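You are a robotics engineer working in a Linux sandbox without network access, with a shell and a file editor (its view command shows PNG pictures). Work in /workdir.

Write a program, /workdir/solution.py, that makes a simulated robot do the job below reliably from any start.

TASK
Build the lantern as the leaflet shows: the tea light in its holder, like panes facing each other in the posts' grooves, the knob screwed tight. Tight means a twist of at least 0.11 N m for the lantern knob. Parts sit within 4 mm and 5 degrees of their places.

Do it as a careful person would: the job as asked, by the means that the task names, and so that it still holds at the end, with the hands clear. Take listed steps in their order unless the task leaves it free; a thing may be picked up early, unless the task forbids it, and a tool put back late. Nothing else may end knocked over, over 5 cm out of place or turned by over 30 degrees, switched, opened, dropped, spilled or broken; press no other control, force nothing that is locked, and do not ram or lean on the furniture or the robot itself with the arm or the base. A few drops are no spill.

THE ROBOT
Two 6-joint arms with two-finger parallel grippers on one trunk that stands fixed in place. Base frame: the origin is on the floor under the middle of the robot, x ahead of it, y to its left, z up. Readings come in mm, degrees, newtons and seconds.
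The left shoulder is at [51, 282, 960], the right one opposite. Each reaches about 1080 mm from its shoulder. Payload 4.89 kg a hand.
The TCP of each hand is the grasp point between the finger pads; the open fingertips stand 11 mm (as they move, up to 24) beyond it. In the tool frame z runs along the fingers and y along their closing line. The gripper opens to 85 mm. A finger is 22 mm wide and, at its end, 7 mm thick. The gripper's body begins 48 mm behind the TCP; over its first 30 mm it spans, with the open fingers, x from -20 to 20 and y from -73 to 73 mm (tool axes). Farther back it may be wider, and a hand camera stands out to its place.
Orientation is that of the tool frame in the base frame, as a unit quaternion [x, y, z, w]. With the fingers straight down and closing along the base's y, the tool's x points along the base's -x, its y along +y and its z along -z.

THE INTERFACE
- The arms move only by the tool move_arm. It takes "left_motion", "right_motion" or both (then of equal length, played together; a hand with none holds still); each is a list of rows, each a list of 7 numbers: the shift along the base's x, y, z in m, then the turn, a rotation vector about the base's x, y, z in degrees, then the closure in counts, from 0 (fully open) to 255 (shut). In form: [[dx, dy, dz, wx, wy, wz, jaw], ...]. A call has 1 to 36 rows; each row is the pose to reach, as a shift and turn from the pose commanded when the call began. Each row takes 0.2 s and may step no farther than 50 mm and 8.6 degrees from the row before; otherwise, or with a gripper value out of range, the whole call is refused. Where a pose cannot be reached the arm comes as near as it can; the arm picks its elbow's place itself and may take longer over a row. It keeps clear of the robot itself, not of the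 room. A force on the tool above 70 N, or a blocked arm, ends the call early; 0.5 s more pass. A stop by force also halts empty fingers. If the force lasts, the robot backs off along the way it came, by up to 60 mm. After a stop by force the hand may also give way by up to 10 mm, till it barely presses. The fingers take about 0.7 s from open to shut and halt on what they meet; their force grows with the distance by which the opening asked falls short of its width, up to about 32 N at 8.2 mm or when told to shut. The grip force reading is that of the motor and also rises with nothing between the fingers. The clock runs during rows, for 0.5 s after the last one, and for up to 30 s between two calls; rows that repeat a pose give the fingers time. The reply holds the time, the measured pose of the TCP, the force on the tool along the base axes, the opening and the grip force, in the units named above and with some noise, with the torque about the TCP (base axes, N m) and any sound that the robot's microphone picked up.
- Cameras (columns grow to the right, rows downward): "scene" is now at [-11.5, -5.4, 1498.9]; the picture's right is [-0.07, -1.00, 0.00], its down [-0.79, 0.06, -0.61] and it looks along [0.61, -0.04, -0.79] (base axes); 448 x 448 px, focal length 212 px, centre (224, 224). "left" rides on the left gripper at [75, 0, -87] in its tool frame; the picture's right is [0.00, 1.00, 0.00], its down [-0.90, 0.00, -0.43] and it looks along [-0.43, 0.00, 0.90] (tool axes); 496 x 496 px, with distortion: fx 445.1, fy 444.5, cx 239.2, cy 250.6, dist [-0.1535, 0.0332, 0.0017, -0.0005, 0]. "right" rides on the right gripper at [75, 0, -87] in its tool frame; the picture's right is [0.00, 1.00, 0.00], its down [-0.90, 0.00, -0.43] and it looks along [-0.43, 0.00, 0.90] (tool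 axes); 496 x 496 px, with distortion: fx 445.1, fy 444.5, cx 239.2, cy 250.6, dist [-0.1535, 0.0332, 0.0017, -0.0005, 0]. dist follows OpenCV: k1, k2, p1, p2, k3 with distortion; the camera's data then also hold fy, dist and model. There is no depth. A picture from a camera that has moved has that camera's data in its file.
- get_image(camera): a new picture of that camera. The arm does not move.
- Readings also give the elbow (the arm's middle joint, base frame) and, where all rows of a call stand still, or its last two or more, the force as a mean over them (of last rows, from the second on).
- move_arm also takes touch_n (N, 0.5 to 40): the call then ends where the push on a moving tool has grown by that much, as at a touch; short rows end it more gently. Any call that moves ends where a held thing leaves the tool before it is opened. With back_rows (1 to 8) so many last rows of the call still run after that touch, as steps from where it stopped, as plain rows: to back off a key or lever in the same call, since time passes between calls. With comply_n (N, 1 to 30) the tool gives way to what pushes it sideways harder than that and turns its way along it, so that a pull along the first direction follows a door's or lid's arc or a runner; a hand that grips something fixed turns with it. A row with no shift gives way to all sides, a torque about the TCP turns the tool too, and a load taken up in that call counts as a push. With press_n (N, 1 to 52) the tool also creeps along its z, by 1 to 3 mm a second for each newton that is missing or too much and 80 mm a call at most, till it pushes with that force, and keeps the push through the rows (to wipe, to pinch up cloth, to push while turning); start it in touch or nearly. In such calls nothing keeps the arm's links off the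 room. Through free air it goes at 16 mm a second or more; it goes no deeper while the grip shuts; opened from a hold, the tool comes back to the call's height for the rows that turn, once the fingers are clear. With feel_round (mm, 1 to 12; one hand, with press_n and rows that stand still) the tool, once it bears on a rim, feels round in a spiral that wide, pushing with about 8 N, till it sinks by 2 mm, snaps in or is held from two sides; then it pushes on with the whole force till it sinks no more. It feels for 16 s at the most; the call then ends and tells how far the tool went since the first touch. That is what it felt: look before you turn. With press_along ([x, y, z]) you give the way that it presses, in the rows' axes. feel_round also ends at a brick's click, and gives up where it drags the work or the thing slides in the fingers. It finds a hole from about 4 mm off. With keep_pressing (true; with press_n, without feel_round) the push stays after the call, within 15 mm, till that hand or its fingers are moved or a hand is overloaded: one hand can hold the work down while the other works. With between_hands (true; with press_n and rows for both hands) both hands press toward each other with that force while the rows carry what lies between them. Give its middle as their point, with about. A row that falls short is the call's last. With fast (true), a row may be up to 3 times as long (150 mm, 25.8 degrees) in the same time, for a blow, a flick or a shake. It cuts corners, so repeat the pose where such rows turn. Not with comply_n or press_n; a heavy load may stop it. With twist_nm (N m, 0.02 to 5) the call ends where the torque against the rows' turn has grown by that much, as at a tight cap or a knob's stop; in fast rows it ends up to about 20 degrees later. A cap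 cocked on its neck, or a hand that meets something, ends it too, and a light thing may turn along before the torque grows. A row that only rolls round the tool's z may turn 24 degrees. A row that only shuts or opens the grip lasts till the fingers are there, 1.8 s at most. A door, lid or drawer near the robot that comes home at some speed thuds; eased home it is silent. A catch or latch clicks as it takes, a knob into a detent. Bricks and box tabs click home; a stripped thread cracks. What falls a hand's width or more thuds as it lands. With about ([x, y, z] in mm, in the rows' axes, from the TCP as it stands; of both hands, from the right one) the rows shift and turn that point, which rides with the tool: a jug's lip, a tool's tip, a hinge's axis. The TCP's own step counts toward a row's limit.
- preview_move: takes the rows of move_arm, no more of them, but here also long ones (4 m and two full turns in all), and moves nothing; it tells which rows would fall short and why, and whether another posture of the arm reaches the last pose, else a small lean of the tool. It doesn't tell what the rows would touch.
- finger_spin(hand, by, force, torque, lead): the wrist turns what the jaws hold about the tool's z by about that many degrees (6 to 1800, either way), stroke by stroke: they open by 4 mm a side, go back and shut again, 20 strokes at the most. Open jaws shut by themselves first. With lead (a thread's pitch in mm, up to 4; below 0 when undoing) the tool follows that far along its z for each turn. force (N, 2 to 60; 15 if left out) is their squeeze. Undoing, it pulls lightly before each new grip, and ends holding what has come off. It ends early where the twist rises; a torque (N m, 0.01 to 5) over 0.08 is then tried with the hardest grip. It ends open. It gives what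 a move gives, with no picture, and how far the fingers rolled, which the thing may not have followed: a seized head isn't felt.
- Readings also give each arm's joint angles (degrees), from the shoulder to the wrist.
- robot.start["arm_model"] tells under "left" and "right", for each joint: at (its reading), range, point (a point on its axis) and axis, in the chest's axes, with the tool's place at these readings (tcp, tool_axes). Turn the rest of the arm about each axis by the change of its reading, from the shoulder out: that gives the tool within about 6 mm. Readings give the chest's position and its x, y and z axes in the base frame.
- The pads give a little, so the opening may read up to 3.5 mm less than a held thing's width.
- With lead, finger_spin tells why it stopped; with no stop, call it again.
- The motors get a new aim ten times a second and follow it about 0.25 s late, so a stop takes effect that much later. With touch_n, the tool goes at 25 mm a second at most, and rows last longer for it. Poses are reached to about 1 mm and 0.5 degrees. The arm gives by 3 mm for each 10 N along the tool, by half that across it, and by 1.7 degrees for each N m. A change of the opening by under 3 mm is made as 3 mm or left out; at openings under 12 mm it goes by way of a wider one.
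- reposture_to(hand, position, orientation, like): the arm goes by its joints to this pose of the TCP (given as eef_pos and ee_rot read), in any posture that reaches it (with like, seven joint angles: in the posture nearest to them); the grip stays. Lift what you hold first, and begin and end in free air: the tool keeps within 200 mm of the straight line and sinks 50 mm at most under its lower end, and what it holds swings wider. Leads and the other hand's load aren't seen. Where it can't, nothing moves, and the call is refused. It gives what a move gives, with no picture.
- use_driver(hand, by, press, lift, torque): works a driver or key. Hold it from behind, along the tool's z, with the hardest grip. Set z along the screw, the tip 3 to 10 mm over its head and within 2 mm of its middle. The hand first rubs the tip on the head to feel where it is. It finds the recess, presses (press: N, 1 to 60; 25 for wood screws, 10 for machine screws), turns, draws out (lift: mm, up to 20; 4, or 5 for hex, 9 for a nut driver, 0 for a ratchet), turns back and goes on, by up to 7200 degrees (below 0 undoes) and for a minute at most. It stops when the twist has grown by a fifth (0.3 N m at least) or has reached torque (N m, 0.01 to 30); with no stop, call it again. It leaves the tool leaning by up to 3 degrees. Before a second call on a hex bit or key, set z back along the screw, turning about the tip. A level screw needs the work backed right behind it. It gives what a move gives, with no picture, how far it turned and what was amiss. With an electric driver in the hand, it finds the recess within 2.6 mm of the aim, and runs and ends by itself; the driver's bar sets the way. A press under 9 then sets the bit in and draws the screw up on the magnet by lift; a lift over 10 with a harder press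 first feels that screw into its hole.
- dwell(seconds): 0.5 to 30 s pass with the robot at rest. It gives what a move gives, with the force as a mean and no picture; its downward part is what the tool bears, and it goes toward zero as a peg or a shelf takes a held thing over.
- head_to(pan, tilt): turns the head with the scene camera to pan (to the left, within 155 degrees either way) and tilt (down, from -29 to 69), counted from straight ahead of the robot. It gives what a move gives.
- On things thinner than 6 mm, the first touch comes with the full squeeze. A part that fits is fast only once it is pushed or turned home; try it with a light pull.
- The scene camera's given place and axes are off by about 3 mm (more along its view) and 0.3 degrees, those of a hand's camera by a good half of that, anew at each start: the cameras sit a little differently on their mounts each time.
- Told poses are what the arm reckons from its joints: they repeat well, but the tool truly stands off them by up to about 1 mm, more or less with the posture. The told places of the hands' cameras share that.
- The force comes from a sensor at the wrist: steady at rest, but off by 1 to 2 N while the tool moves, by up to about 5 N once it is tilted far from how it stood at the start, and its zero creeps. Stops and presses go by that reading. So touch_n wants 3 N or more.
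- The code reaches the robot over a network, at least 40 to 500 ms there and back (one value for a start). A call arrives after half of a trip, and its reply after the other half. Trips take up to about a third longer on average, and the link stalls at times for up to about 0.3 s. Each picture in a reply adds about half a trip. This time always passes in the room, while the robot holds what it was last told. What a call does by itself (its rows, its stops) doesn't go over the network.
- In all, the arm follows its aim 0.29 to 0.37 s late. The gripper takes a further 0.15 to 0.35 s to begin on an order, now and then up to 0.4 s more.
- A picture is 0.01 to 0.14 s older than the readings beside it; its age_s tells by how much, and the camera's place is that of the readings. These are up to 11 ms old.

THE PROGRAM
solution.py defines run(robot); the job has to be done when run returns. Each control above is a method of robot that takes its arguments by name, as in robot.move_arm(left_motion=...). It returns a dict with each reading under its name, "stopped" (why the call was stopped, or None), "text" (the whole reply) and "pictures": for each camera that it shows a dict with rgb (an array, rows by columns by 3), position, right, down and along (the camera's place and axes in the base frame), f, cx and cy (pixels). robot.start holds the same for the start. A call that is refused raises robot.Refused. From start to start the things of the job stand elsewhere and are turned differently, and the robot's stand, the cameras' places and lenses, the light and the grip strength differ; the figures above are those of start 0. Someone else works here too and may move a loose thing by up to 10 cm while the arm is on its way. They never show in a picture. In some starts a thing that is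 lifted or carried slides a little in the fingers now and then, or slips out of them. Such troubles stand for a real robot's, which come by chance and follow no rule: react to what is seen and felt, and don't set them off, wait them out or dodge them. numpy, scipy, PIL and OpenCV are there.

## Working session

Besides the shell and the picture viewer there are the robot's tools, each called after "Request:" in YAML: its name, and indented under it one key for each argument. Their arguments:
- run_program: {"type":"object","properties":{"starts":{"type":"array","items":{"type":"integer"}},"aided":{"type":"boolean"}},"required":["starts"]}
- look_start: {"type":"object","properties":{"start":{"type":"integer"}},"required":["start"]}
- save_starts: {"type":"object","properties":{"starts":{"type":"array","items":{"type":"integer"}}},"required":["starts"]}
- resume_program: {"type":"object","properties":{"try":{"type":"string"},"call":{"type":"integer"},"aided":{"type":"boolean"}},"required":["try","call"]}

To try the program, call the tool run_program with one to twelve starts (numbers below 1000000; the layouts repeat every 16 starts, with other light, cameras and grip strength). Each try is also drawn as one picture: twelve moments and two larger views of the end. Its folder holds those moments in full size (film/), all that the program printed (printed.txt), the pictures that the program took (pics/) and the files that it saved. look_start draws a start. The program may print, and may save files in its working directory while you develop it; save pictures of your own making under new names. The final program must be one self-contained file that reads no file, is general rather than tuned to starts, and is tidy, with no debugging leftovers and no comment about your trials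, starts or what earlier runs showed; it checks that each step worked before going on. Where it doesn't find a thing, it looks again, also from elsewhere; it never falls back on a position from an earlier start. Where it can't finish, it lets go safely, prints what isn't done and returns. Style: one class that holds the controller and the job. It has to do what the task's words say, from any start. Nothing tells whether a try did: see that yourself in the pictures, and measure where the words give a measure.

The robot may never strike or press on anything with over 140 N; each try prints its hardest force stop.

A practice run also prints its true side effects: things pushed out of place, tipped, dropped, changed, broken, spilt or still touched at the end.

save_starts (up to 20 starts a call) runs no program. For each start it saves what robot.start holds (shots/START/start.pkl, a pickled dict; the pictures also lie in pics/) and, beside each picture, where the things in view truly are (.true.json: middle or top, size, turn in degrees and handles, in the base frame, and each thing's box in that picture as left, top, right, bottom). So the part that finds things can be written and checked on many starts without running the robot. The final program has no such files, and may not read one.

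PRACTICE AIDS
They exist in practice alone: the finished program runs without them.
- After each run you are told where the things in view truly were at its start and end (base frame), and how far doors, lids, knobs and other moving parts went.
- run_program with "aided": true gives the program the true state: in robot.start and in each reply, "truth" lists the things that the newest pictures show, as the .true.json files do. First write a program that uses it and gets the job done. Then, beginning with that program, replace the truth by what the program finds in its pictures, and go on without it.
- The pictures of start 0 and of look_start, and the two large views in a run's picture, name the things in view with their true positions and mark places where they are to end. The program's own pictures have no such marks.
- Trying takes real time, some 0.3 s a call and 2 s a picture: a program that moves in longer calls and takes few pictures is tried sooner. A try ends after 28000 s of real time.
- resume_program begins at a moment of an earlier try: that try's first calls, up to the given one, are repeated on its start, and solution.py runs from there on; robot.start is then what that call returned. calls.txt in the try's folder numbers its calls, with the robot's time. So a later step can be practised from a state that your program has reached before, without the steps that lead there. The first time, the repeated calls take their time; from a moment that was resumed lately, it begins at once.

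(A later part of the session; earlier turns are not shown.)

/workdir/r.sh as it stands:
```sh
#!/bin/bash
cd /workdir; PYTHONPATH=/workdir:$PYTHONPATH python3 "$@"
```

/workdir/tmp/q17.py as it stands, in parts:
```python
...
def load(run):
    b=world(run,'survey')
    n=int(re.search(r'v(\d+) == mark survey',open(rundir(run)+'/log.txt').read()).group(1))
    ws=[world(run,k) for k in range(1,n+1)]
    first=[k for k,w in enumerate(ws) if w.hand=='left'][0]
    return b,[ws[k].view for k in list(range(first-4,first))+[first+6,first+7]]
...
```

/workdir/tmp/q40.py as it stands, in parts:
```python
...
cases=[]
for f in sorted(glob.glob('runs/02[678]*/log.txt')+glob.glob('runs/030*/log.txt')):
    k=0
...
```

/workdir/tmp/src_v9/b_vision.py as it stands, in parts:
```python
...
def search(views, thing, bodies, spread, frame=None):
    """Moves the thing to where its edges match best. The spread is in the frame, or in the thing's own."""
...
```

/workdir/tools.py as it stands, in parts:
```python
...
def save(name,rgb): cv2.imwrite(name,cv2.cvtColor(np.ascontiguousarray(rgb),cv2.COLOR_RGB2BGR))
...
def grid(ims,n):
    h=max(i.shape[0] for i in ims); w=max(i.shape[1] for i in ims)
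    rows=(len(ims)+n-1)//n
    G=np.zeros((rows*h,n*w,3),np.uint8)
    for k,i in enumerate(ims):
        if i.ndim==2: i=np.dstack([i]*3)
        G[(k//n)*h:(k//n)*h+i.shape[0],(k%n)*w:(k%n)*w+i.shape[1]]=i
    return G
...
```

```bash
cd /workdir && cat src/b_vision.py
```

```text
# ---------------------------------------------------------------- pictures

def project(view, points):
    """Pixel places of points, and whether they fall inside the picture."""
    local = apply(inverse(view.camera), points)
    depth = np.maximum(local[..., 2], 1.0)
    x, y = local[..., 0] / depth, local[..., 1] / depth
    k1, k2, p1, p2, k3 = view.dist
    r2 = np.minimum(x * x + y * y, 1.0)
    radial = 1 + r2 * (k1 + r2 * (k2 + r2 * k3))
    u = view.focal[0] * (x * radial + 2 * p1 * x * y + p2 * (r2 + 2 * x * x)) + view.centre[0]
    v = view.focal[1] * (y * radial + 2 * p2 * x * y + p1 * (r2 + 2 * y * y)) + view.centre[1]
    rows, columns = view.image.shape[:2]
    inside = (local[..., 2] > 30) & (u > 4) & (u < columns - 5) & (v > 4) & (v < rows - 5)
    return np.stack([u, v], -1), inside


def sample(image, pixels):
    return cv2.remap(image, pixels.astype(np.float32), None, cv2.INTER_LINEAR, borderMode=cv2.BORDER_REPLICATE)


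def rays(view, pixels):
    matrix = np.array([[view.focal[0], 0, view.centre[0]], [0, view.focal[1], view.centre[1]], [0, 0, 1]])
    flat = cv2.undistortPoints(np.asarray(pixels, float).reshape(-1, 1, 2), matrix, view.dist).reshape(-1, 2)
    return np.c_[flat, np.ones(len(flat))] @ view.camera[:3, :3].T


def make_view(picture, mount, hands):
    """A picture with its camera's pose, corrected by the mount, and the hands that may be in it."""
    axes = Rotation.from_matrix(np.array([picture["right"], picture["down"], picture["along"]]).T)
    told = pose(axes.as_matrix(), picture["position"])
    return Record(image=np.asarray(picture["rgb"], np.float32), told=told, mount=mount, camera=told @ mount,
                  focal=(picture["f"], picture.get("fy", picture["f"])), centre=(picture["cx"], picture["cy"]),
                  dist=np.array(picture.get("dist", [0] * 5), float), hands=hands, colours=None)


def ramp(values, zero, one):
    return np.clip((values - zero) / (one - zero), 0, 1)


def colour_maps(view):
    """How much each pixel looks like each of the parts' colours, judged against the pale green board."""
    if view.colours is None:
        logs = np.log(cv2.GaussianBlur(view.image, (0, 0), 0.7) + 4)
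        few = logs[::4, ::4].reshape(-1, 3)
        pale = few[(np.ptp(few, axis=1) < 0.36) & (few.mean(1) > np.percentile(few.mean(1), 90) - 0.5)]
        board = pale[pale[:, 0] - pale[:, 1] <= np.percentile(pale[:, 0] - pale[:, 1], 70)] if len(pale) else few
        logs -= np.median(board, 0)
        ceiling = np.log(260) - np.median(board, 0).mean()
        light, red, blue = logs.mean(2), logs[..., 0] - logs[..., 1], logs[..., 2] - logs[..., 1]
        lit, glare = ramp(light, -2.0, -1.6), ramp(view.image[..., 0], 235, 250)
        rows, columns = light.shape
        grid = np.stack(np.meshgrid(np.arange(2, columns, 4), np.arange(2, rows, 4)), -1)
        eye = view.camera[:3, 3]
        covered = hidden(eye, eye + 400 * rays(view, grid), view.hands).reshape(grid.shape[:2])
        covered = ndimage.binary_dilation(covered, iterations=2).astype(np.float32)
        view.colours = {
            "open": 1 - cv2.resize(covered, (columns, rows), interpolation=cv2.INTER_NEAREST),
            "brown": lit * ramp(red, 0.12, 0.22) * ramp(red, 0.7, 0.55) * ramp(red + blue, 0.0, 0.1),
            "gold": np.maximum(lit * ramp(blue, -0.3, -0.45) * ramp(red, -0.05, 0.05), glare * ramp(blue, -0.1, -0.2)),
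            "green": lit * ramp(red, -0.15, -0.3) * ramp(blue, -0.12, -0.25),
            "red": lit * ramp(red, 0.4, 0.6) * ramp(blue, -0.5, -0.3),
            "blue": lit * ramp(blue, 0.12, 0.25) * ramp(red, 0.15, 0.05),
            "white": ramp(blue, -0.2, -0.1) * np.maximum(ramp(light, -0.05, 0.15) * ramp(red, 0.02, 0.07),
                                                         glare * ramp(light, 0.4 * ceiling, 0.8 * ceiling)),
        }
    return view.colours


# ---------------------------------------------------------------- fitting models to edges

PROFILE_STEP = 0.5


def edges_in_view(view, thing, bodies, reach):
    """The thing's visible edge samples, with the picture's contrast across each up to `reach` pixels away."""
    eye = view.camera[:3, 3]
    edges = [thing.shape.edges]
    local_eye = apply(inverse(thing.pose), eye)
    for radius, low, high in thing.shape.barrels:
        spread = np.arccos(min(1.0, radius / max(norm(local_eye[:2]), 1e-6)))
        for bearing in np.arctan2(local_eye[1], local_eye[0]) + np.array([-spread, spread]):
            foot = radius * np.array([np.cos(bearing), np.sin(bearing), 0])
            edges.append(line(foot + low * Z, foot + high * Z, 1.2))
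    edges = np.vstack(edges)
    points, tangents = apply(thing.pose, edges[:, :3]), edges[:, 3:] @ thing.pose[:3, :3].T
    pixels, keep = project(view, points)
    along = project(view, points + tangents)[0] - pixels
    keep &= norm(along) > 0.12 * view.focal[0] / norm(points - eye)
    others = [other for other in bodies if other is not thing] + view.hands
    for margin in np.array([[1, 1, 0], [-1, -1, 0], [1, -1, 0], [-1, 1, 0]]) @ view.camera[:3, :3].T:
        keep[keep] = ~hidden(eye + 0.06 * norm(local_eye) * margin, points[keep], [thing])
        keep[keep] = ~hidden(eye, points[keep] + 0.8 * margin, others)
    points, pixels, along = points[keep], pixels[keep], along[keep]
    if len(points) == 0:
        return None
    along /= norm(along)[:, None]
    across = np.c_[-along[:, 1], along[:, 0]]
    offsets = np.arange(-reach - 1, reach + 1.01, PROFILE_STEP)
    track = pixels[:, None] + offsets[None, :, None] * across[:, None]
    profile = sum(sample(view.image, track + k * along[:, None]) for k in (-2, -1, 0, 1, 2)) / 5
    contrast = norm(profile[:, 4:] - profile[:, :-4]) / 2
    slope = np.stack([np.sum((project(view, points + 0.1 * axis)[0] - pixels) * across, 1) / 0.1
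                      for axis in np.eye(3)], 1)
    return Record(points=points, slope=slope, contrast=contrast, offsets=offsets[2:-2])


def motion_rows(found, frame):
    """Pixels by which each sample moves for a shift (mm) and a turn (degrees) in a frame."""
    lever = np.radians(np.cross(found.points - frame[:3, 3], found.slope))
    return np.c_[found.slope @ frame[:3, :3], lever @ frame[:3, :3]]


def strength(contrast):
    contrast = np.maximum(contrast - 2, 0)
    return contrast / (contrast + 8)


def nearest_edges(found, width):
    """For each sample, how far off the best nearby edge lies, and its strength."""
    c = found.contrast
    peak = (c[:, 1:-1] >= c[:, :-2]) & (c[:, 1:-1] > c[:, 2:])
    merit = peak * np.sqrt(c[:, 1:-1]) * np.exp(-0.5 * (found.offsets[1:-1] / width) ** 2)
    rows, k = np.arange(len(c)), merit.argmax(1) + 1
    before, top, after = c[rows, k - 1], c[rows, k], c[rows, k + 1]
    fine = 0.5 * (before - after) / np.minimum(before - 2 * top + after, -1e-6)
    return found.offsets[k] + PROFILE_STEP * np.clip(fine, -1, 1), strength(top) * (merit.max(1) > 0)


def best_step(founds, frame, spread):
    """The shift and turn in a frame, within about the spread, that lays the most samples on edges."""
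    rows = np.vstack([motion_rows(found, frame) for found in founds]) * spread
    merit = strength(np.vstack([found.contrast for found in founds]))
    offsets = founds[0].offsets
    merit = np.pad(merit - 0.5 * ndimage.uniform_filter1d(merit, 17, axis=1), ((0, 0), (1, 1)))
    random = np.random.default_rng(0)
    steps = np.vstack([np.zeros(6), random.normal(size=(1500, 6)) * 0.7])
    effect = np.sqrt((rows ** 2).mean(0)) + 1e-6
    blur = min(4.0, max(1.0, effect.max() / 2.5))
    for _ in range(7):
        smooth = ndimage.gaussian_filter1d(merit, blur / PROFILE_STEP, axis=1, mode="constant")
        index = np.rint((steps @ rows.T - offsets[0]) / PROFILE_STEP).astype(int) + 1
        score = smooth[np.arange(len(rows)), np.clip(index, 0, len(offsets) + 1)].mean(1)
        best = steps[np.argsort(-score * (1 - 0.01 * (steps ** 2).sum(1)))[:25]]
        scatter = np.minimum(0.6 * blur / effect, 0.3)
        steps = np.vstack([best, np.repeat(best, 24, 0) + random.normal(size=(600, 6)) * scatter])
        blur = max(0.5, blur * 0.65)
    return best[0] * spread


def own_frame(thing):
    """Level axes on top of a part, which is where it is best seen."""
    top = middle(thing) + abs(thing.pose[2, 2]) * thing.shape.height / 2 * Z
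    return pose(upright(thing.pose)[:3, :3], top)


def search(views, thing, bodies, spread, frame=None):
    """Moves the thing to where its edges match best. The spread is in the frame, or in the thing's own."""
    frame = own_frame(thing) if frame is None else frame
    for scale in (1.0, 0.3):
        nearest = min(norm(view.camera[:3, 3] - middle(thing)) for view in views)
        sway = max(spread[:3]) + np.radians(max(spread[3:])) * 60
        reach = int(np.clip(1.5 * scale * sway * views[0].focal[0] / nearest, 5, 40))
        founds = [found for found in (edges_in_view(view, thing, bodies, reach) for view in views) if found]
        if founds:
            step = best_step(founds, frame, scale * np.asarray(spread, float))
            thing.pose = frame @ nudge(step) @ inverse(frame) @ thing.pose


def register(view, things, bodies, spread):
    """Shifts the camera so that things of known pose match the picture."""
    founds = [found for found in (edges_in_view(view, thing, bodies, 14) for thing in things) if found]
    if sum(len(found.points) for found in founds) > 30:
        view.camera = view.camera @ nudge(-best_step(founds, view.camera, np.asarray(spread, float)))


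def refine(views, free, fixed, bodies, slack, mount_spread=None):
    """Least squares on the edges, for the poses of the free things and of the cameras.

    free lists (thing, spread, frame) as for search. Each camera is tied by its slack (mm, degrees)
    to view.told @ view.mount. With mount_spread, a further correction shared by all views is returned.
    """
    size = 6 * (len(free) + len(views) + 1)
    frames = [own_frame(thing) if frame is None else frame for thing, _, frame in free]
    spreads = np.r_[np.ravel([spread for _, spread, _ in free]), np.tile(np.repeat(slack, 3), len(views)),
                    np.repeat(mount_spread or (1e-4, 1e-4), 3)]
    state = np.zeros(size)
    for k, view in enumerate(views, len(free)):
        offset = inverse(view.told @ view.mount) @ view.camera
        state[6 * k:6 * k + 6] = np.r_[offset[:3, 3], turn_between(np.eye(4), offset)]
    starts = [thing.pose for thing, _, _ in free]
    for width in (1.5, 1.0, 0.8):
        rows, misses, strengths = [], [], []
        for v, view in enumerate(views, len(free)):
            for t, thing in enumerate([entry[0] for entry in free] + list(fixed)):
                found = edges_in_view(view, thing, bodies, 3)
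                if found:
                    block = np.zeros((len(found.points), size))
                    block[:, 6 * v:6 * v + 6] = block[:, -6:] = -motion_rows(found, view.camera)
                    if t < len(free):
                        block[:, 6 * t:6 * t + 6] = motion_rows(found, frames[t])
                    miss, weight = nearest_edges(found, width)
                    rows.append(block), misses.append(miss), strengths.append(weight)
        if not rows:
            break
        rows, misses, strengths = np.vstack(rows), np.concatenate(misses), np.concatenate(strengths)
        step = np.zeros(size)
        for _ in range(4):
            weight = strengths / (1 + ((misses - rows @ step) / (0.6 * width)) ** 2) ** 2 / 0.8 ** 2
            step = np.linalg.solve((rows.T * weight) @ rows + np.diag(spreads ** -2.0),
                                   rows.T @ (weight * misses) - state / spreads ** 2)
        state += step
        for t, (thing, _, _) in enumerate(free):
            thing.pose = frames[t] @ nudge(state[6 * t:6 * t + 6]) @ inverse(frames[t]) @ starts[t]
        for v, view in enumerate(views, len(free)):
            view.camera = view.told @ view.mount @ nudge(state[-6:]) @ nudge(state[6 * v:6 * v + 6])
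    return nudge(state[-6:])


def edge_hits(views, thing, bodies):
    """For each of the thing's visible edge samples, how well it lies on an edge in the pictures."""
    hits = [np.zeros(0)]
    for view in views:
        found = edges_in_view(view, thing, bodies, 3)
        if found:
            width = np.clip(0.4 * norm(found.slope).mean(), 1.0, 1.8)
            miss, weight = nearest_edges(found, width)
            hits.append(ramp(np.abs(miss) / width, 1.6, 0.8) * ramp(weight, 0.05, 0.25))
    return np.concatenate(hits)


def edge_support(views, thing, bodies, expected=18):
    """The share of the visible edge samples that lie on edges; less if fewer than expected are visible."""
    hits = edge_hits(views, thing, bodies)
    return hits.sum() / max(len(hits), expected)


# ---------------------------------------------------------------- finding parts

CELL = 3.0
FAIR_FIT, GOOD_FIT = 0.55, 0.66
CLOSER = np.array([0.5, 0.5, 0.05, 1, 1, 0.3])


def colour_at(views, colour, points):
    """How much a grid of points has the colour in the views that show each; less where few do."""
    total, count = 0, 0
    for view in views:
        pixels, inside = project(view, points)
        maps = colour_maps(view)
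        seen = inside * sample(maps["open"], pixels)
        total, count = total + seen * sample(maps[colour], pixels), count + seen
    return (1.3 * total / (count + 0.9)).astype(np.float32), (count > 0.5).astype(np.float32)


def colour_matches(views, kind, rest, floor, centre, half, count):
    """The poses on a floor, within `half` of a centre, where the colours best suit a part resting so."""
    model = SHAPES[kind]
    points = apply(rest, model.paint)
    if model.colour == "white" and tilt(rest) == 0:
        points = points[points[:, 2] > points[:, 2].max() - 2]
    layers = np.rint((points[:, 2] - points[:, 2].max()) / 20)
    heights = {layer: points[layers == layer, 2].mean() for layer in np.unique(layers)}
    size = int(norm(points[:, :2]).max() / CELL) + 6
    axes = [np.arange(c - h - size * CELL, c + h + size * CELL, CELL) for c, h in zip(centre, half)]
    grid = np.stack(np.meshgrid(*axes, 0.0, indexing="ij"), -1)[:, :, 0]
    planes = {layer: colour_at(views, model.colour, grid + (floor + z) * Z) for layer, z in heights.items()}
    widest = max(heights, key=lambda layer: (np.ptp(points[layers == layer, :2], axis=0).sum().round(-1), layer))

    def blend(layer, mask):
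        return np.array([cv2.filter2D(plane, -1, mask.astype(np.float32)) for plane in planes[layer]])

    period = 180 if tilt(rest) else model.symmetry
    yaws = np.arange(0, period, 7.5) if period and size > 12 else [0]
    scores = []
    for yaw in yaws:
        cells = np.rint(apply(turn(yaw * Z), points)[:, :2] / CELL).astype(int) + size
        masks = {layer: np.zeros((2 * size + 1,) * 2, bool) for layer in heights}
        for layer, mask in masks.items():
            mask[tuple(cells[layers == layer].T)] = True
        apart = ndimage.distance_transform_edt(~np.any(list(masks.values()), 0)) * CELL
        on, seen = sum(blend(layer, mask) for layer, mask in masks.items())
        off, around = blend(widest, (apart > 5) & (apart < 13))
        scores.append(on / np.maximum(seen, 0.5 * sum(map(np.sum, masks.values()))) - off / np.maximum(around, 1))
    best, which = np.max(scores, 0), np.argmax(scores, 0)
    within = np.all(np.abs(grid[..., :2] - centre) <= half, -1)
    peaks = np.argwhere((best == ndimage.maximum_filter(best, 7)) & (best > 0.25) & within)
    peaks = sorted(map(tuple, peaks), key=lambda cell: -best[cell])[:count]
    return [(best[cell], shift(grid[cell] + floor * Z) @ turn(yaws[which[cell]] * Z) @ rest) for cell in peaks]


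def loose_spread(thing):
    """How far a roughly placed part may be off. The broad ones may rest aslant on something."""
    if fallen(thing) or "pane" in thing.kind and tilt(thing.pose) > 6:
        return np.full(6, 5.0)
    tilts = {"roof": (8, 8), "frame": (3, 3), "post": (0.3, 0.3), "red pane": (1.8, 0.2), "blue pane": (1.8, 0.2)}
    reach = 7 if thing.kind == "roof" else 4
    rise = 0.3 if thing.shape.height > 100 else reach
    return np.array([reach, reach, rise, *tilts.get(thing.kind, (1, 1)), 5 if thing.shape.symmetry else 1e-3])


def settle(views, thing, bodies, spread, slack=(0.8, 0.08)):
    """Fits a part to the views, whose cameras may be off by the slack, and returns how well it fits."""
    search(views, thing, bodies, spread)
    views = [Record(**vars(view)) for view in views]
    refine(views, [(thing, spread, None)], [], bodies, slack)
    return edge_support(views, thing, bodies)


def best_of(views, thing, bodies, poses):
    """Gives the thing that one of the poses which the views support best."""
    others = [other for other in bodies if other is not thing]
    thing.pose = max(poses, key=lambda where: np.sum(edge_hits(views, part(thing.kind, where), others) - 0.6))


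def tell_sides(views, thing, bodies):
    """Finds which of a post's sides have the grooves, or which end of another fallen part is its top."""
    if thing.kind == "post":
        best_of(views, thing, bodies, alike(thing.pose, 90))
    elif fallen(thing):
        best_of(views, thing, bodies, [thing.pose, end_for_end(thing)])


def find_attitude(views, thing, bodies):
    """Finds what the colours don't tell: which way a post or a fallen part is turned, or how the roof slants."""
    if fallen(thing):
        turns, spread = np.outer([0] if thing.kind == "post" else range(0, 360, 30), Z), [4, 4, 6, 8, 8, 12]
    elif thing.kind == "post":
        turns, spread = np.outer((0, 30, 60), Z), [3, 3, 0.3, 0.4, 0.4, 12]
    else:
        turns, spread = np.vstack([np.zeros(3), circle(10, 0, 6)]), [7, 7, 5, 5, 5, 5]
    poses = []
    for guess in [nudge(np.r_[0, 0, 0, vector], middle(thing)) @ thing.pose for vector in turns]:
        thing.pose = guess
        search(views, thing, bodies, np.array(spread))
        poses.append(thing.pose)
    best_of(views, thing, bodies, poses)
    tell_sides(views, thing, bodies)


def overlap(thing, others):
    points = apply(thing.pose, thing.shape.skin)
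    return any(clearance(points, [other]) < (-1.2 if "pane" in other.kind else -4) for other in others)


def detect(views, kind, count, known, fixtures, floor, centre, half, rest=np.eye(4)):
    """Up to `count` parts of a kind that the views show, other than the known ones; the surest first."""
    found = []
    for colour, where in colour_matches(views, kind, rest, floor, centre, half, 6 * count + 4):
        thing = part(kind, where)
        showing = [view for view in views if project(view, middle(thing))[1]]
        if not showing or any(norm(middle(thing) - middle(other)) < 14 for other in known + found):
            continue
        if kind in ("post", "roof") or fallen(thing):
            find_attitude(showing, thing, known + fixtures)
        support = settle(showing, thing, known + fixtures, loose_spread(thing))
        above = (bottom(thing) if tilt(rest) else thing.pose[2, 3]) - floor
        if abs(above) < 4.5 and kind != "roof":
            thing.pose = raised(thing.pose, -above)
            support = settle(showing, thing, known + fixtures, loose_spread(thing) * CLOSER)
        thing.merit = support + colour / 2
        needed = GOOD_FIT if thing.shape.colour == "white" else FAIR_FIT
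        free = (clearance(middle(thing)[None], known + fixtures) > 0
                and not overlap(thing, [other for other in known if not other.placed]))
        in_sight = len(edge_hits(showing, thing, known + fixtures)) > 36
        if support > needed and thing.merit > 0.85 and free and in_sight:
            found.append(thing)
        if sum(other.merit > 1.0 for other in found) >= count:
            break
    chosen = []
    for thing in sorted(found, key=lambda thing: -thing.merit):
        if len(chosen) < count and not overlap(thing, chosen):
            chosen.append(thing)
    return chosen


def racks(things, floor):
    """The racks in which the posts and the panes stand, each as the hull of two neighbours' feet."""
    found = []
    for a, b in itertools.combinations(things, 2):
        if a.shape.height == b.shape.height > 100 and norm(a.pose[:2, 3] - b.pose[:2, 3]) < 70:
            half = (21, 21) if a.kind == "post" else (57, 17)
            feet = np.vstack([apply(thing.pose, rectangle(*half, 0)) for thing in (a, b)]) * (1, 1, 0)
            found.append(body([solid(feet, feet + 22 * Z)], shift(floor * Z)))
    return found
```

```bash
cd /workdir && sed -n 312,345p src/d_job.py; cat src/z_dev.py; cat e13.py; grep -l "pane is lost" runs/*/printed.txt
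```

```text
        return self.look_at(spot, [380, 500], cost)

    def finds(self, views, thing, places):
        """The poses of a lost part, resting in any way at one of the places, that at least two views bear out."""
        others = [other for other in self.parts() if other is not thing]
        for rest, place in itertools.product(resting_poses(thing.kind), places):
            for match in detect(views, thing.kind, 1, others, self.fixtures, *place, rest):
                witnesses = sum(edge_support([view], match, others + self.fixtures) > FAIR_FIT for view in views)
                if witnesses >= 2 and match.pose[0, 3] < self.base.pose[0, 3] + FREE_DEPTH + 40:
                    yield match.pose

    def find_again(self, thing):
        """Looks for a part that is no longer where it was, first nearby and then all round."""
        self.use(self.hand)
        ledges, last = self.ledges(thing), np.r_[thing.pose[:2, 3], self.floor()]
        perches = [(z, self.base.pose[:2, 3], (66, 66)) for z in ledges]
        if rack_depth(thing):
            perches.append((self.floor() + rack_depth(thing), thing.home[:2, 3], (40, 40)))
        rise = (ledges[-1] - self.floor()) / 2 if ledges else 0
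        views = [self.look_past(last + rise * Z, thing)]
        for spot in last + np.vstack([(-40, 70, rise), (40, -70, rise), circle(160, 0, 8) @ turn(90 * Z)[:3, :3]]):
            views = views[-2:] + [self.look_past(spot, thing)]
            found = list(self.finds(views, thing, [(self.floor(), spot[:2], (200, 200))] + perches))
            if found:
                best_of(views, thing, self.bodies(), found)
                if thing.kind == "post" and fallen(thing):
                    thing.pose = min(thing.pose, end_for_end(thing),
                                     key=lambda where: norm(where[:3, 3] - thing.home[:3, 3]))
                return
        raise RuntimeError(f"the {thing.kind} is lost")

    def locate(self, thing, target):
        """Finds a part that was let go: at the target if it was over it, or else on the bench."""


import pickle, time, traceback
np.set_printoptions(suppress=True, precision=2, linewidth=170)
def show(T): return np.r_[T[:3,3],Rotation.from_matrix(T[:3,:3]).as_euler('xyz',degrees=True)].round(2)
T0 = time.time()
def LOG(*a):
    with open('log.txt','a') as f: print(*a, file=f)
class Counting:
    def __init__(self, robot, count=0): self.r = robot; self.count = count; self.start = robot.start; self.Refused = robot.Refused
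    def __getattr__(self, name):
        def call(**k):
            self.count += 1
            reply = getattr(self.r, name)(**k)
            heard = [l for l in reply['text'].split('\n') if 'sound' in l or 'heard' in l]
            if heard or (reply.get('stopped') and 'as much as was asked' not in reply['stopped']): LOG('   !!', self.count, reply.get('stopped'), heard)
            return reply
        return call
_settle = settle
def settle(*a, **k):
    settle.last = _settle(*a, **k); return settle.last
class Dev(LanternBuilder):
    n = 0
    def note(self, *a): LOG(f"[{self.state['clock']:.0f}] c{self.robot.count} v{self.n}", *a)
    def mark(self, name):
        pickle.dump(self.snapshot(), open(name + '.pkl', 'wb')); self.note('== mark', name, 'real', round(time.time() - T0))
    def snapshot(self):
        return dict(hand=self.hand, mount=dict(self.mount), offset={k: v.copy() for k, v in self.offset.items()}, base=self.base and self.base.pose,
                    kit=[(t.kind, t.pose, t.home, t.placed) for t in self.kit], fixtures=[([s.corners for s in f.solids], f.pose) for f in self.fixtures],
                    held=next((k for k, t in enumerate(self.kit) if t is self.held), None), grip=self.grip, aim=dict(self.aim), jaw=dict(self.jaw),
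                    state={k: v for k, v in self.state.items() if k != 'pictures'}, count=self.robot.count, surveyed=self.surveyed)
    def look(self):
        v = super().look()
        self.n += 1
        d = self.snapshot(); d['picture'] = self.state['pictures'][self.hand]
        pickle.dump(d, open(f'v{self.n:03d}.pkl', 'wb'))
        return v
    def look_twice(self, near):
        o = self.offset[self.hand].copy(); r = super().look_twice(near); self.doff = self.offset[self.hand] - o; return r
    def sight(self, thing, share):
        p = thing.pose
        try: super().sight(thing, share)
        finally: self.note('sight', thing.kind, round(settle.last, 2), show(thing.pose) - show(p))
    def take(self, thing, plan):
        self.mark(f'take{self.robot.count:03d}')
        self.note('plan', thing.kind, plan.hand, round(plan.cost), show(thing.pose @ plan.grasp), show(plan.target))
        self.target = plan.target
        try: super().take(thing, plan)
        finally: self.note('gap', self.gap(), self.state[self.hand + '_gripper_force'], self.state[self.hand + '_eef_pos'])
    def check_grip(self):
        g = self.grip; s = None
        try: s = super().check_grip(); return s
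        finally: self.note('grip', s and round(s, 2), show(shift(-8 * Z) @ self.grip @ inverse(g) @ shift(8 * Z)), 'off', self.doff, 'at', show(inverse(self.target) @ self.tool() @ self.grip))
    def insert(self, target, depth):
        self.target = target; super().insert(target, depth)
    def lower(self, target, depth):
        a = self.held.pose[:3, 3] - target[:3, 3]; super().lower(target, depth)
        self.note('tap from', a, 'to', self.held.pose[:3, 3] - target[:3, 3], self.state[self.hand + '_ft_force'])
    def set_back(self):
        self.note('MISHAP', traceback.format_exc().strip().split('\n')[-1], self.gap(), self.state[self.hand + '_eef_pos']); self.mark(f'mishap{self.robot.count:03d}'); super().set_back()
    def find_again(self, thing):
        p = thing.pose; super().find_again(thing); self.note('FOUND', thing.kind, show(thing.pose), 'moved', thing.pose[:3, 3] - p[:3, 3])
    def locate(self, thing, target):
        super().locate(thing, target); self.note('placed', thing.kind, round(settle.last, 2), show(inverse(target) @ thing.pose))
    def knob_height(self):
        h = None
        try: h = super().knob_height(); return h
        finally: self.note('knob', h and round(h, 2), round(settle.last, 2), 'roof', show(inverse(self.base.pose) @ self.the('roof').pose))
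    def spin(self, d):
        r = super().spin(d); self.note('spin', self.state.get('fingers rolled'), r); return r
def marked(name):
    def step(self): getattr(LanternBuilder, name)(self); self.mark(name)
    setattr(Dev, name, step)
for _n in ('survey','set_holder','set_light','set_posts','set_panes','set_frame','set_roof','set_knob','tighten_knob'): marked(_n)
def restore(b, d):
    if isinstance(d, str): d = pickle.load(open(d, 'rb'))
    b.state = {**d['state'], **b.state}; b.hand=d['hand']; b.mount=dict(d['mount']); b.offset={k:v.copy() for k,v in d['offset'].items()}; b.aim=dict(d['aim']); b.jaw=dict(d['jaw'])
    b.base=part('base',d['base']) if d['base'] is not None else None
    if 'kit' not in d: d['kit']=[(k,p,p,False) for k,p in d['loose']]+[(k,p,p,True) for k,p in d['placed']]
    b.kit=[part(k,p) for k,p,_,_ in d['kit']]
    for t,(_,_,h,p) in zip(b.kit,d['kit']): t.home=h; t.placed=p
    b.fixtures=[body([solid(c) for c in cs],p) for cs,p in d['fixtures']]
    b.held=b.kit[d['held']] if d['held'] is not None else None; b.grip=d['grip']; b.surveyed=d.get('surveyed',True)
    if hasattr(b.robot,'count'): b.robot.count=d.get('count',0)
    return b
class Loser(Dev):
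    lose = None
    def follow(self, path, **options):
        if self.lose is not None and self.held and len(path) > 4 and not options:
            k = int(self.lose.integers(1, min(len(path), 19))); self.lose = None
            hand = self.hand; aim = self.aim[hand]
            stretch = [shift(-self.offset[hand]) @ t for t in path[:k + 3]]
            rows = [[*(t[:3, 3] - aim[:3, 3]) / 1000, *turn_between(aim, t), 255 if i < k else 205] for i, t in enumerate(stretch)]
            self.call(self.robot.move_arm, **{f"{hand}_motion": np.array(rows).tolist()}); self.aim[hand] = stretch[-1]
            self.jaw[hand] = 205; held = self.held; self.held = None
            self.follow([self.commanded()] * 5); self.set_gap(0); self.held = held
            self.note('DROPPED', held.kind, 'row', k, 'of', len(path), show(path[k] @ self.grip))
            raise RuntimeError('a part slipped out of the fingers (test)')
        return super().follow(path, **options)
class Trial(Loser):
    kinds = ('holder', 'light', 'post', 'frame', 'roof', 'knob'); lost = False
    def fit(self, thing, targets):
        self.lose = self.rng if thing.kind in self.kinds else None
        try: super().fit(thing, targets); self.note('RESULT ok', thing.kind)
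        except RuntimeError as e:
            self.note('RESULT FAIL', thing.kind, e); self.kit = [t for t in self.kit if t is not thing]; self.lost = self.lost or thing.kind not in ('holder', 'light')
        self.lose = None
def run(robot):
    import builtins; builtins.print = lambda *a, _p=print, **k: _p(*a, **k) if 'file' in k else None
    b = Trial(Counting(robot)); b.rng = np.random.default_rng(int(np.asarray(robot.start['pictures']['scene']['rgb']).sum()))
    b.survey(); b.set_holder(); b.set_light()
    for step in (b.set_posts, b.set_panes, b.set_frame, b.set_roof, b.set_knob):
        if not b.lost: step()
    b.mark('end')
runs/017_start88/printed.txt
runs/027_start152/printed.txt
runs/040_start192/printed.txt
runs/040_start195/printed.txt
```

```bash
cd /workdir && grep -H "pane" runs/*/printed.txt | cut -c1-170 | tail -30; python3 - <<'PY'
from PIL import Image
import glob
ims=[]
for r,ns in (('040_start192',(239,241,243)),('040_start195',None)):
    fs=sorted(glob.glob(f'runs/{r}/pics/*.png'))
    if ns: fs=[f for f in fs if int(f.split('/')[-1][:3]) in ns]
    else: fs=fs[-11:-8]
    print(fs)
    ims+=[Image.open(f).convert('RGB').rotate(180) for f in fs]
W=Image.new('RGB',(496*3,496*2))
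for i,im in enumerate(ims): W.paste(im,(496*(i%3),496*(i//3)))
W.save('tmp/fallen1.png')
PY
```

```text
runs/029_start16/printed.txt:Starting on the blue pane again: a part slipped out of the fingers (test).
runs/029_start17/printed.txt:Starting on the blue pane again: a part slipped out of the fingers (test).
runs/029_start17/printed.txt:Starting on the red pane again: a part slipped out of the fingers (test).
runs/029_start17/printed.txt:Starting on the blue pane again: a part slipped out of the fingers (test).
runs/029_start18/printed.txt:Starting on the blue pane again: a part slipped out of the fingers (test).
runs/029_start18/printed.txt:Starting on the blue pane again: the blue pane is not where it was.
runs/029_start18/printed.txt:Starting on the red pane again: a part slipped out of the fingers (test).
runs/029_start18/printed.txt:Starting on the red pane again: a part slipped out of the fingers (test).
runs/029_start18/printed.txt:Starting on the blue pane again: a part slipped out of the fingers (test).
runs/029_start18/printed.txt:Starting on the blue pane again: the fingers missed the blue pane.
runs/029_start20/printed.txt:Starting on the blue pane again: a part slipped out of the fingers (test).
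runs/029_start20/printed.txt:Starting on the red pane again: a part slipped out of the fingers (test).
runs/029_start20/printed.txt:Starting on the red pane again: a part slipped out of the fingers (test).
runs/029_start20/printed.txt:Starting on the blue pane again: a part slipped out of the fingers (test).
runs/029_start22/printed.txt:    b.survey(); b.set_holder(); b.set_light(); b.set_posts(); b.set_panes(); b.mark('end')
runs/029_start22/printed.txt:    if 'pane' not in thing.kind: return super().fit(thing, targets)
runs/029_start25/printed.txt:Starting on the red pane again: a part slipped out of the fingers (test).
runs/029_start25/printed.txt:Starting on the blue pane again: the fingers met something on their way to the blue pane.
runs/029_start25/printed.txt:Starting on the blue pane again: a part slipped out of the fingers (test).
runs/029_start25/printed.txt:Starting on the red pane again: a part slipped out of the fingers (test).
runs/029_start27/printed.txt:    b.survey(); b.set_holder(); b.set_light(); b.set_posts(); b.set_panes(); b.mark('end')
runs/029_start27/printed.txt:    if 'pane' not in thing.kind: return super().fit(thing, targets)
runs/029_start28/printed.txt:    b.survey(); b.set_holder(); b.set_light(); b.set_posts(); b.set_panes(); b.mark('end')
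runs/029_start28/printed.txt:    if 'pane' not in thing.kind: return super().fit(thing, targets)
runs/031_start136/printed.txt:FAILED the red pane would not go in [868.6, 176.1, 896.0]
runs/037_start0/printed.txt:[{'name': 'berry pane', 'centre': [672.0, 430.0, 761.0], 'size': [90.0, 3.0, 105.0], 'yaw': -90.0, 'tilt': 90, 'foot_top_z': [760.0, 763.0]}, 
runs/040_start192/printed.txt:Starting on the blue pane again: a part slipped out of the fingers.
runs/040_start192/printed.txt:Stopped, as the blue pane is lost. Not done: the panes, the top frame, the roof, the knob, tightening the knob.
runs/040_start195/printed.txt:Starting on the blue pane again: a part slipped out of the fingers.
runs/040_start195/printed.txt:Stopped, as the blue pane is lost. Not done: the panes, the top frame, the roof, the knob, tightening the knob.
['runs/040_start192/pics/241_left.png']
['runs/040_start195/pics/396_left.png', 'runs/040_start195/pics/398_left.png', 'runs/040_start195/pics/400_left.png']
```

View /workdir/tmp/fallen1.png

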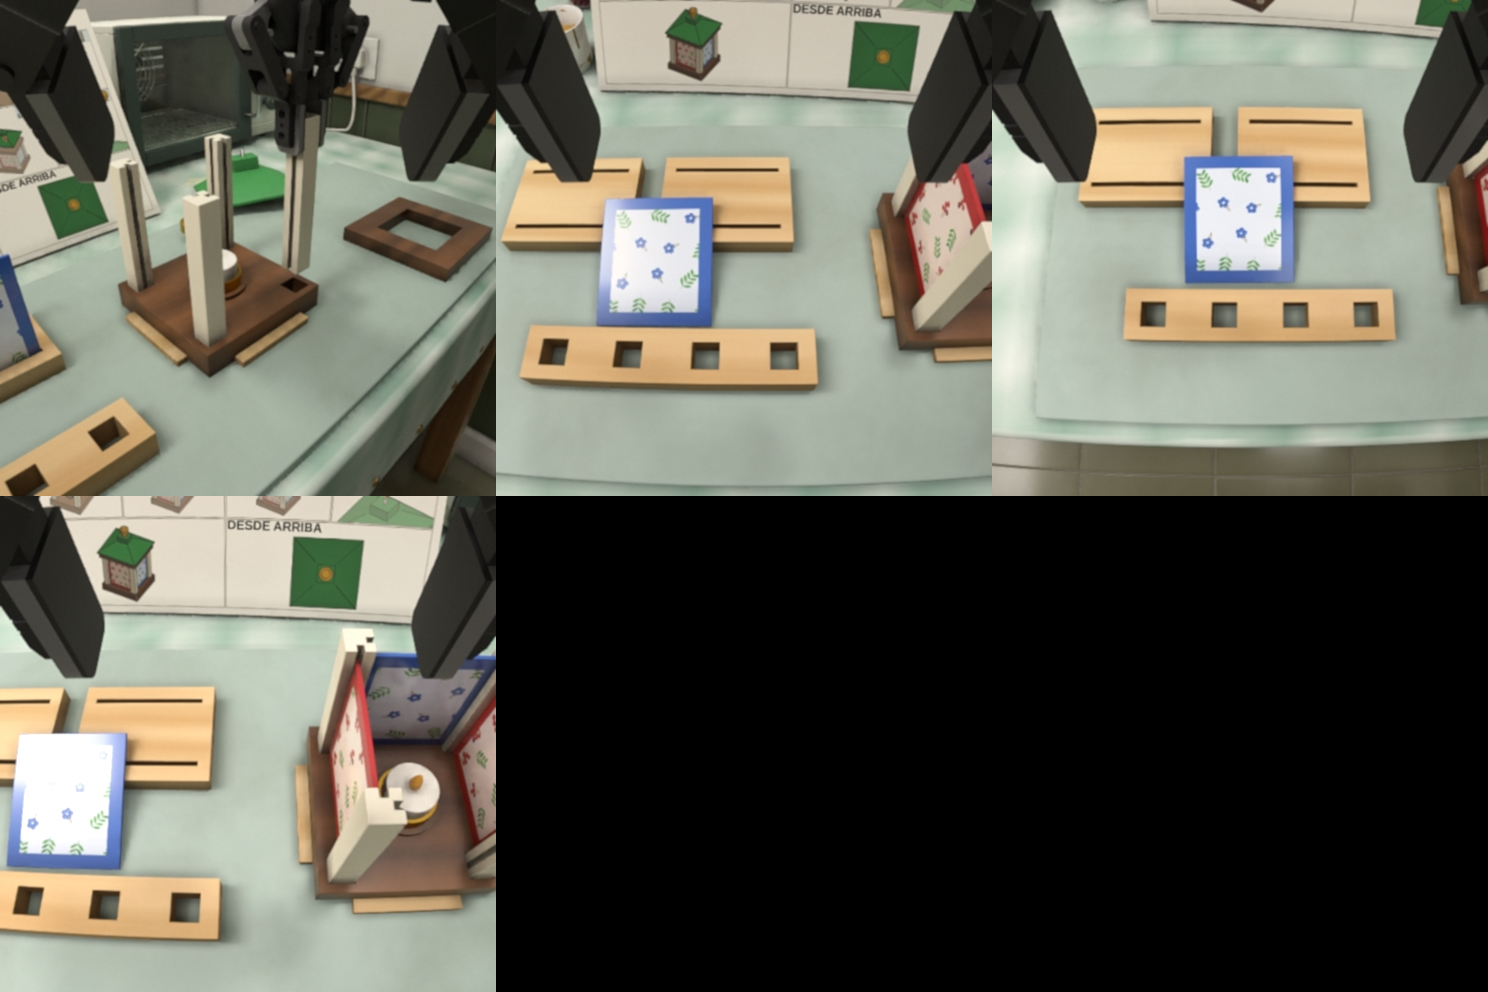

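```bash
cd /workdir && grep -L "is built" runs/0{17,2[0-9],3[0-2]}_*/printed.txt | while read f; do if grep -q pane $f; then echo "$f: $(grep -v Traceback $f | grep pane | tail -2 | cut -c1-110 | tr '\n' '|')"; fi; done; ls runs/029_start16 | head -50; cat e14.py 2>/dev/null | head -40; ls e*.py
```

```text
runs/017_start88/printed.txt: Starting on the red pane again: the red pane is not well in the fingers.|Stopped, as the red pane is lost. Not done: the panes, the top frame, the roof, the knob, tightening the knob.|
runs/026_start136/printed.txt: Stopped, as not found: light. Not done: finding the parts, the holder, the tea light, the posts, the panes, th|
runs/027_start152/printed.txt: Starting on the blue pane again: a part slipped out of the fingers.|Stopped, as the blue pane is lost. Not done: the panes, the top frame, the roof, the knob, tightening the knob|
runs/028_start152/printed.txt: Starting on the red pane again: the red pane is not where it was.|Stopped, as the red pane could not be set in. Not done: the panes, the top frame, the roof, the knob, tighteni|
runs/028_start168/printed.txt: Starting on the red pane again: the fingers missed the red pane.|Stopped, as the red pane is out of reach. Not done: the panes, the top frame, the roof, the knob, tightening t|
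runs/028_start173/printed.txt: Stopped, as the post is lost. Not done: the posts, the panes, the top frame, the roof, the knob, tightening th|
runs/029_start16/printed.txt: Starting on the red pane again: a part slipped out of the fingers (test).|Starting on the blue pane again: a part slipped out of the fingers (test).|
runs/029_start17/printed.txt: Starting on the red pane again: a part slipped out of the fingers (test).|Starting on the blue pane again: a part slipped out of the fingers (test).|
runs/029_start18/printed.txt: Starting on the blue pane again: a part slipped out of the fingers (test).|Starting on the blue pane again: the fingers missed the blue pane.|
runs/029_start20/printed.txt: Starting on the red pane again: a part slipped out of the fingers (test).|Starting on the blue pane again: a part slipped out of the fingers (test).|
runs/029_start22/printed.txt:     b.survey(); b.set_holder(); b.set_light(); b.set_posts(); b.set_panes(); b.mark('end')|    if 'pane' not in thing.kind: return super().fit(thing, targets)|
runs/029_start25/printed.txt: Starting on the blue pane again: a part slipped out of the fingers (test).|Starting on the red pane again: a part slipped out of the fingers (test).|
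runs/029_start27/printed.txt:     b.survey(); b.set_holder(); b.set_light(); b.set_posts(); b.set_panes(); b.mark('end')|    if 'pane' not in thing.kind: return super().fit(thing, targets)|
runs/029_start28/printed.txt:     b.survey(); b.set_holder(); b.set_light(); b.set_posts(); b.set_panes(); b.mark('end')|    if 'pane' not in thing.kind: return super().fit(thing, targets)|
runs/031_start136/printed.txt: FAILED the red pane would not go in [868.6, 176.1, 896.0]|
calls.txt
end.pkl
film
film.png
log.txt
mishap237.pkl
mishap243.pkl
mishap248.pkl
mishap274.pkl
mishap299.pkl
mishap323.pkl
pics
printed.txt
set_holder.pkl
set_light.pkl
set_panes.pkl
set_posts.pkl
solution.py
survey.pkl
take050.pkl
take076.pkl
take103.pkl
take132.pkl
take162.pkl
take192.pkl
take223.pkl
take241.pkl
take246.pkl
take260.pkl
take285.pkl
take310.pkl
v001.pkl
v002.pkl
v003.pkl
v004.pkl
v005.pkl
v006.pkl
v007.pkl
v008.pkl
v009.pkl
v010.pkl
v011.pkl
v012.pkl
v013.pkl
v014.pkl
v015.pkl
v016.pkl
v017.pkl
v018.pkl
v019.pkl
def run(robot):
    b = restore(Dev(Counting(robot)), '/workdir/runs/027_start136/set_posts.pkl')
    pane = min((t for t in b.kit if t.kind == 'red pane'), key=lambda t: t.pose[0, 3])
    targets = min((b.pane_place(k) for k in range(4)), key=lambda p: p[0][0, 3])
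    plan = plan_transfer(pane, targets, b.obstacles(pane), STYLES[pane.kind].depth)
    print(plan.hand, show(pane.pose @ plan.grasp), show(plan.target))
    try:
        for k in range(4):
            b.take(pane, plan)
            b.travel(drawn_in(b.hand, raised(plan.target, plan.depth + 28) @ inverse(b.grip)))
            print(k, 'there', b.gap(), b.state[b.hand + '_joint angles'])
            b.insert(pane.home, RACK); b.held = None; b.set_gap(26); b.lift(50, step=15.0); pane.pose = pane.home
    except RuntimeError as e: print('FAILED', e, b.state[b.hand + '_eef_pos'])
e1.py
e10.py
e11.py
e12.py
e13.py
e14.py
e15.py
e16.py
e17.py
e18.py
e2.py
e3.py
e4.py
e5.py
e6.py
e7.py
e8.py
e9.py
ed.py
```

```bash
cd /workdir && cat e16.py e17.py e18.py | head -120; cat tools.py | head -60
```

```text
def run(robot):
    b = Dev(Counting(robot)); b.survey()
    pane = min((t for t in b.kit if t.kind == 'red pane'), key=lambda t: t.pose[0, 3])
    target = b.base.pose @ shift((-50, 0, BASE_TOP)) @ turn(90 * Z)
    plan = plan_transfer(pane, alike(target, 180), b.obstacles(pane), STYLES[pane.kind].depth)
    print(plan.hand, show(pane.pose @ plan.grasp))
    k = -1; way = 'take'
    try:
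        b.take(pane, plan); start = b.commanded(); t0 = b.state['clock']; print('force', b.state[b.hand + '_gripper_force'])
        goal = drawn_in(b.hand, raised(plan.target, plan.depth + 28) @ inverse(b.grip))
        home = raised(start, 40)
        for k in range(90):
            way = 'there'; b.travel(goal)
            if k % 30 == 0: b.look()
            way = 'back'; b.move(raised(home, goal[2, 3] - home[2, 3]), home)
        print('no slip', b.gap(), b.state['clock'] - t0)
    except RuntimeError as e: print('FAILED', k, way, e, b.state[b.hand + '_eef_pos'], b.state['clock'], b.state['stopped'])
def run(robot):
    b = Dev(Counting(robot)); b.survey()
    pane = min((t for t in b.kit if t.kind == 'red pane'), key=lambda t: t.pose[0, 3])
    target = shift((720, 430, 762)) @ turn(90 * Z)
    plan = plan_transfer(pane, [raised(target, 20)], b.obstacles(pane), 0)
    b.take(pane, plan)
    b.travel(raised(target, 60) @ inverse(b.grip))
    b.move(raised(target, 3) @ turn(-35 * X) @ inverse(b.grip), step=15.0)
    b.held = None; b.set_gap(40)
    b.move(b.commanded() @ shift(-60 * Z), step=10.0); b.lift(100, step=30.)
    b.look_at(np.array([670, 430, 760.]), [330]); b.mark('flat')
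    print([t for t in b.state.get('truth', []) if 'berry' in t['name']])
def run(robot):
    b = restore(Dev(Counting(robot)), '/workdir/runs/037_start0/flat.pkl')
    def tell(tag): print(tag, b.gap(), b.state['left_gripper_force'], b.state['left_eef_pos'], b.state['left_ft_force'], [(t['centre'], t['yaw'], t['tilt']) for t in b.state.get('truth', []) if t['name'] == 'berry pane'][:1])
    b.set_gap(50)
    spot = shift((690, 430, 763 + 21 + 10)) @ DOWN
    b.travel(spot); b.sink(20, 4, 1.0); tell('touch')
    for force in (3, 6):
        r = b.call(b.robot.move_arm, left_motion=[[0, 0, 0, 0, 0, 0, b.jaw['left']]] * 6 + [[-0.003 * k, 0, 0, 0, 0, 0, b.jaw['left']] for k in range(1, 11)], press_n=force); b.look(); tell('drag'); b.aim['left'] = b.told('left')
    b.lift(60)
    for yaw in (0, -20, 20):
      for roll in (90, -90):
        goal = shift((540, 430, 762)) @ turn(yaw * Z) @ turn(90 * Y) @ turn(roll * Z)
        a = b.aim['left']
        r = b.robot.preview_move(left_motion=[[*(g[:3, 3] - a[:3, 3]) / 1000, *turn_between(a, g), 200] for g in (shift((-80, 0, 100)) @ goal, shift((-80, 0, 0)) @ goal, goal)])
        print(yaw, roll, vars(posture('left', goal)), r['text'][-400:])
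import json, pickle, numpy as np, cv2
def load(s): return pickle.load(open(f'/workdir/shots/{s}/start.pkl','rb'))
def truth(s):
    out=[]
    for c in ('scene','left','right'):
        for t in json.load(open(f'/workdir/shots/{s}/pics/000_{c}.true.json'))['things']:
            if not any(o['name']==t['name'] and o['centre']==t['centre'] for o in out): out.append(t)
    return out
def save(name,rgb): cv2.imwrite(name,cv2.cvtColor(np.ascontiguousarray(rgb),cv2.COLOR_RGB2BGR))
def up(im,k): return cv2.resize(im,None,fx=k,fy=k,interpolation=cv2.INTER_CUBIC)
def grid(ims,n):
    h=max(i.shape[0] for i in ims); w=max(i.shape[1] for i in ims)
    rows=(len(ims)+n-1)//n
    G=np.zeros((rows*h,n*w,3),np.uint8)
    for k,i in enumerate(ims):
        if i.ndim==2: i=np.dstack([i]*3)
        G[(k//n)*h:(k//n)*h+i.shape[0],(k%n)*w:(k%n)*w+i.shape[1]]=i
    return G
def cam_axes(p):
    R=np.array([p['right'],p['down'],p['along']],float)
    U,_,V=np.linalg.svd(R); return U@V
def project(p,P):
    P=np.asarray(P,float); c=(P-np.array(p['position']))@cam_axes(p).T
    x=c[...,0]/c[...,2]; y=c[...,1]/c[...,2]
    k=p.get('dist',[0]*5); r2=x*x+y*y; g=1+k[0]*r2+k[1]*r2*r2+k[4]*r2**3
    xd=x*g+2*k[2]*x*y+k[3]*(r2+2*x*x); yd=y*g+k[2]*(r2+2*y*y)+2*k[3]*x*y
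    return np.stack([p['f']*xd+p['cx'],p.get('fy',p['f'])*yd+p['cy']],-1)
def ray(p,uv):
    K=np.array([[p['f'],0,p['cx']],[0,p.get('fy',p['f']),p['cy']],[0,0,1.]])
    n=cv2.undistortPointsIter(np.array(uv,float).reshape(-1,1,2),K,np.array(p.get('dist',[0]*5),float),None,None,(3,50,1e-9)).reshape(-1,2)
    d=np.c_[n,np.ones(len(n))]@cam_axes(p); return d/np.linalg.norm(d,axis=1)[:,None]
def onz(p,uv,z):
    d=ray(p,uv); o=np.array(p['position']); return o+d*((z-o[2])/d[:,2])[:,None]
def tri(obs):
    A=np.zeros((3,3)); b=np.zeros(3)
    for p,uv in obs:
        d=ray(p,uv)[0]; M=np.eye(3)-np.outer(d,d); A+=M; b+=M@np.array(p['position'])
    return np.linalg.solve(A,b)
def ortho(p,c,z,half,res,ticks=10):
    n=int(2*half/res); t=(np.arange(n)+.5)*res-half
    X,Y=np.meshgrid(c[0]-t,c[1]-t,indexing='ij')
    uv=project(p,np.stack([X,Y,np.full_like(X,z)],-1)).astype(np.float32)
    im=cv2.remap(p['rgb'],uv[...,0],uv[...,1],cv2.INTER_CUBIC)
    if ticks:
        for v in np.arange(-(half//ticks)*ticks,half,ticks):
            k=int((v+half)/res)
            for w in np.arange(-(half//ticks)*ticks,half,ticks):
                cv2.circle(im,(k,int((w+half)/res)),1 if (v or w) else 3,(255,255,0),-1)
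    return im
def xp(run,n):
    import glob
    return pickle.load(open(glob.glob(f'/workdir/runs/{run}*/x{n:02d}*.pkl')[0],'rb'))
from scipy.spatial.transform import Rotation as Rot
np.set_printoptions(suppress=True,precision=2,linewidth=170)
def plane_view(p,o,ax,ay,rx,ry,res,tick=10):
    u=np.arange(rx[0],rx[1],res)+res/2; v=np.arange(ry[0],ry[1],res)+res/2
    U,V=np.meshgrid(u,v)
    uv=project(p,o+U[...,None]*ax+V[...,None]*ay).astype(np.float32)
    im=cv2.remap(p['rgb'],uv[...,0],uv[...,1],cv2.INTER_CUBIC)
    im=(255*(im/255.)**.6).astype(np.uint8)
```

```bash
cd /workdir && cat > tmp/q50.py <<'PY'
from dev import *
import re
ims=[]
for r in sorted(glob.glob('runs/029_*')):
    L=open(r+'/log.txt').read().split('\n')
    for i,l in enumerate(L):
        if 'DROPPED' in l:
            n=int(re.search(r' v(\d+) ',l).group(1)); print(r[-7:],l[:150])
            try: d=pickle.load(open(f'{r}/v{n+1:03d}.pkl','rb'))
            except Exception: continue
            im=np.ascontiguousarray(d['picture']['rgb'][::-1,::-1]); im=cv2.resize(im,(330,330),interpolation=cv2.INTER_AREA)
            cv2.putText(im,f'{r[-2:]} v{n+1}',(120,20),0,.6,(255,0,0),2); ims.append(im)
save('tmp/fallen2.png',grid(ims,5))
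PY
./r.sh tmp/q50.py; grep -n "get_image\|move_arm" runs/040_start195/calls.txt | sed -n 340,356p
```

```text
start16 [455] c237 v88 DROPPED blue pane row 8 of 10 [780.69 -98.94 937.98   0.     0.    90.49]
start16 [514] c274 v103 DROPPED red pane row 17 of 27 [758.56 -52.83 937.96  -0.86  -5.36 147.57]
start16 [556] c299 v110 DROPPED red pane row 8 of 25 [756.36 164.68 937.98   0.     0.   112.54]
start16 [596] c323 v117 DROPPED blue pane row 4 of 15 [810.63 202.38 937.98   0.     0.    89.99]
start17 [520] c234 v90 DROPPED blue pane row 5 of 10 [863.99 -82.84 937.57   0.     0.    90.03]
start17 [573] c259 v97 DROPPED red pane row 18 of 30 [831.23 -22.5  937.72  -1.31 -11.17 144.35]
start17 [620] c284 v104 DROPPED blue pane row 12 of 15 [ 795.13 -165.2   937.57   -0.     -0.     90.08]
start18 [500] c234 v88 DROPPED blue pane row 7 of 10 [825.07 -61.55 937.76   0.     0.    89.92]
start18 [568] c270 v100 DROPPED red pane row 3 of 28 [874.99 100.17 937.76   0.     0.    89.98]
start18 [614] c294 v107 DROPPED red pane row 3 of 26 [815.2  234.74 937.76   0.     0.    90.02]
start18 [660] c318 v114 DROPPED blue pane row 14 of 15 [730.4  -99.46 937.76   0.     0.    89.9 ]
start20 [484] c231 v88 DROPPED blue pane row 7 of 11 [725.07  65.04 938.23   0.     0.    90.27]
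start20 [531] c257 v97 DROPPED red pane row 11 of 18 [694.26  96.51 938.23   0.     0.    35.02]
start20 [579] c281 v104 DROPPED red pane row 18 of 22 [690.8   65.63 938.23   0.     0.   169.8 ]
start20 [609] c298 v109 DROPPED blue pane row 5 of 15 [746.22 266.53 938.23   0.     0.    90.29]
start25 [456] c235 v88 DROPPED red pane row 6 of 14 [718.04 172.74 937.62   0.     0.    89.81]
start25 [531] c276 v101 DROPPED blue pane row 3 of 27 [772.9  283.83 937.62   0.     0.    89.81]
start25 [576] c300 v108 DROPPED red pane row 8 of 12 [669.35   7.79 937.62   0.     0.    89.62]
340:340 625.7 s move_arm
341:341 630.9 s move_arm
342:342 630.9 s get_image
343:343 632.2 s move_arm
344:344 632.3 s get_image
345:345 633.3 s move_arm
346:346 636.7 s move_arm
347:347 636.7 s get_image
348:348 638.2 s move_arm
349:349 639.9 s move_arm
350:350 642.5 s move_arm
351:351 643.8 s move_arm
352:352 645.4 s move_arm
353:353 650.0 s move_arm
354:354 652.0 s move_arm
355:355 652.0 s get_image
356:356 654.1 s move_arm
```

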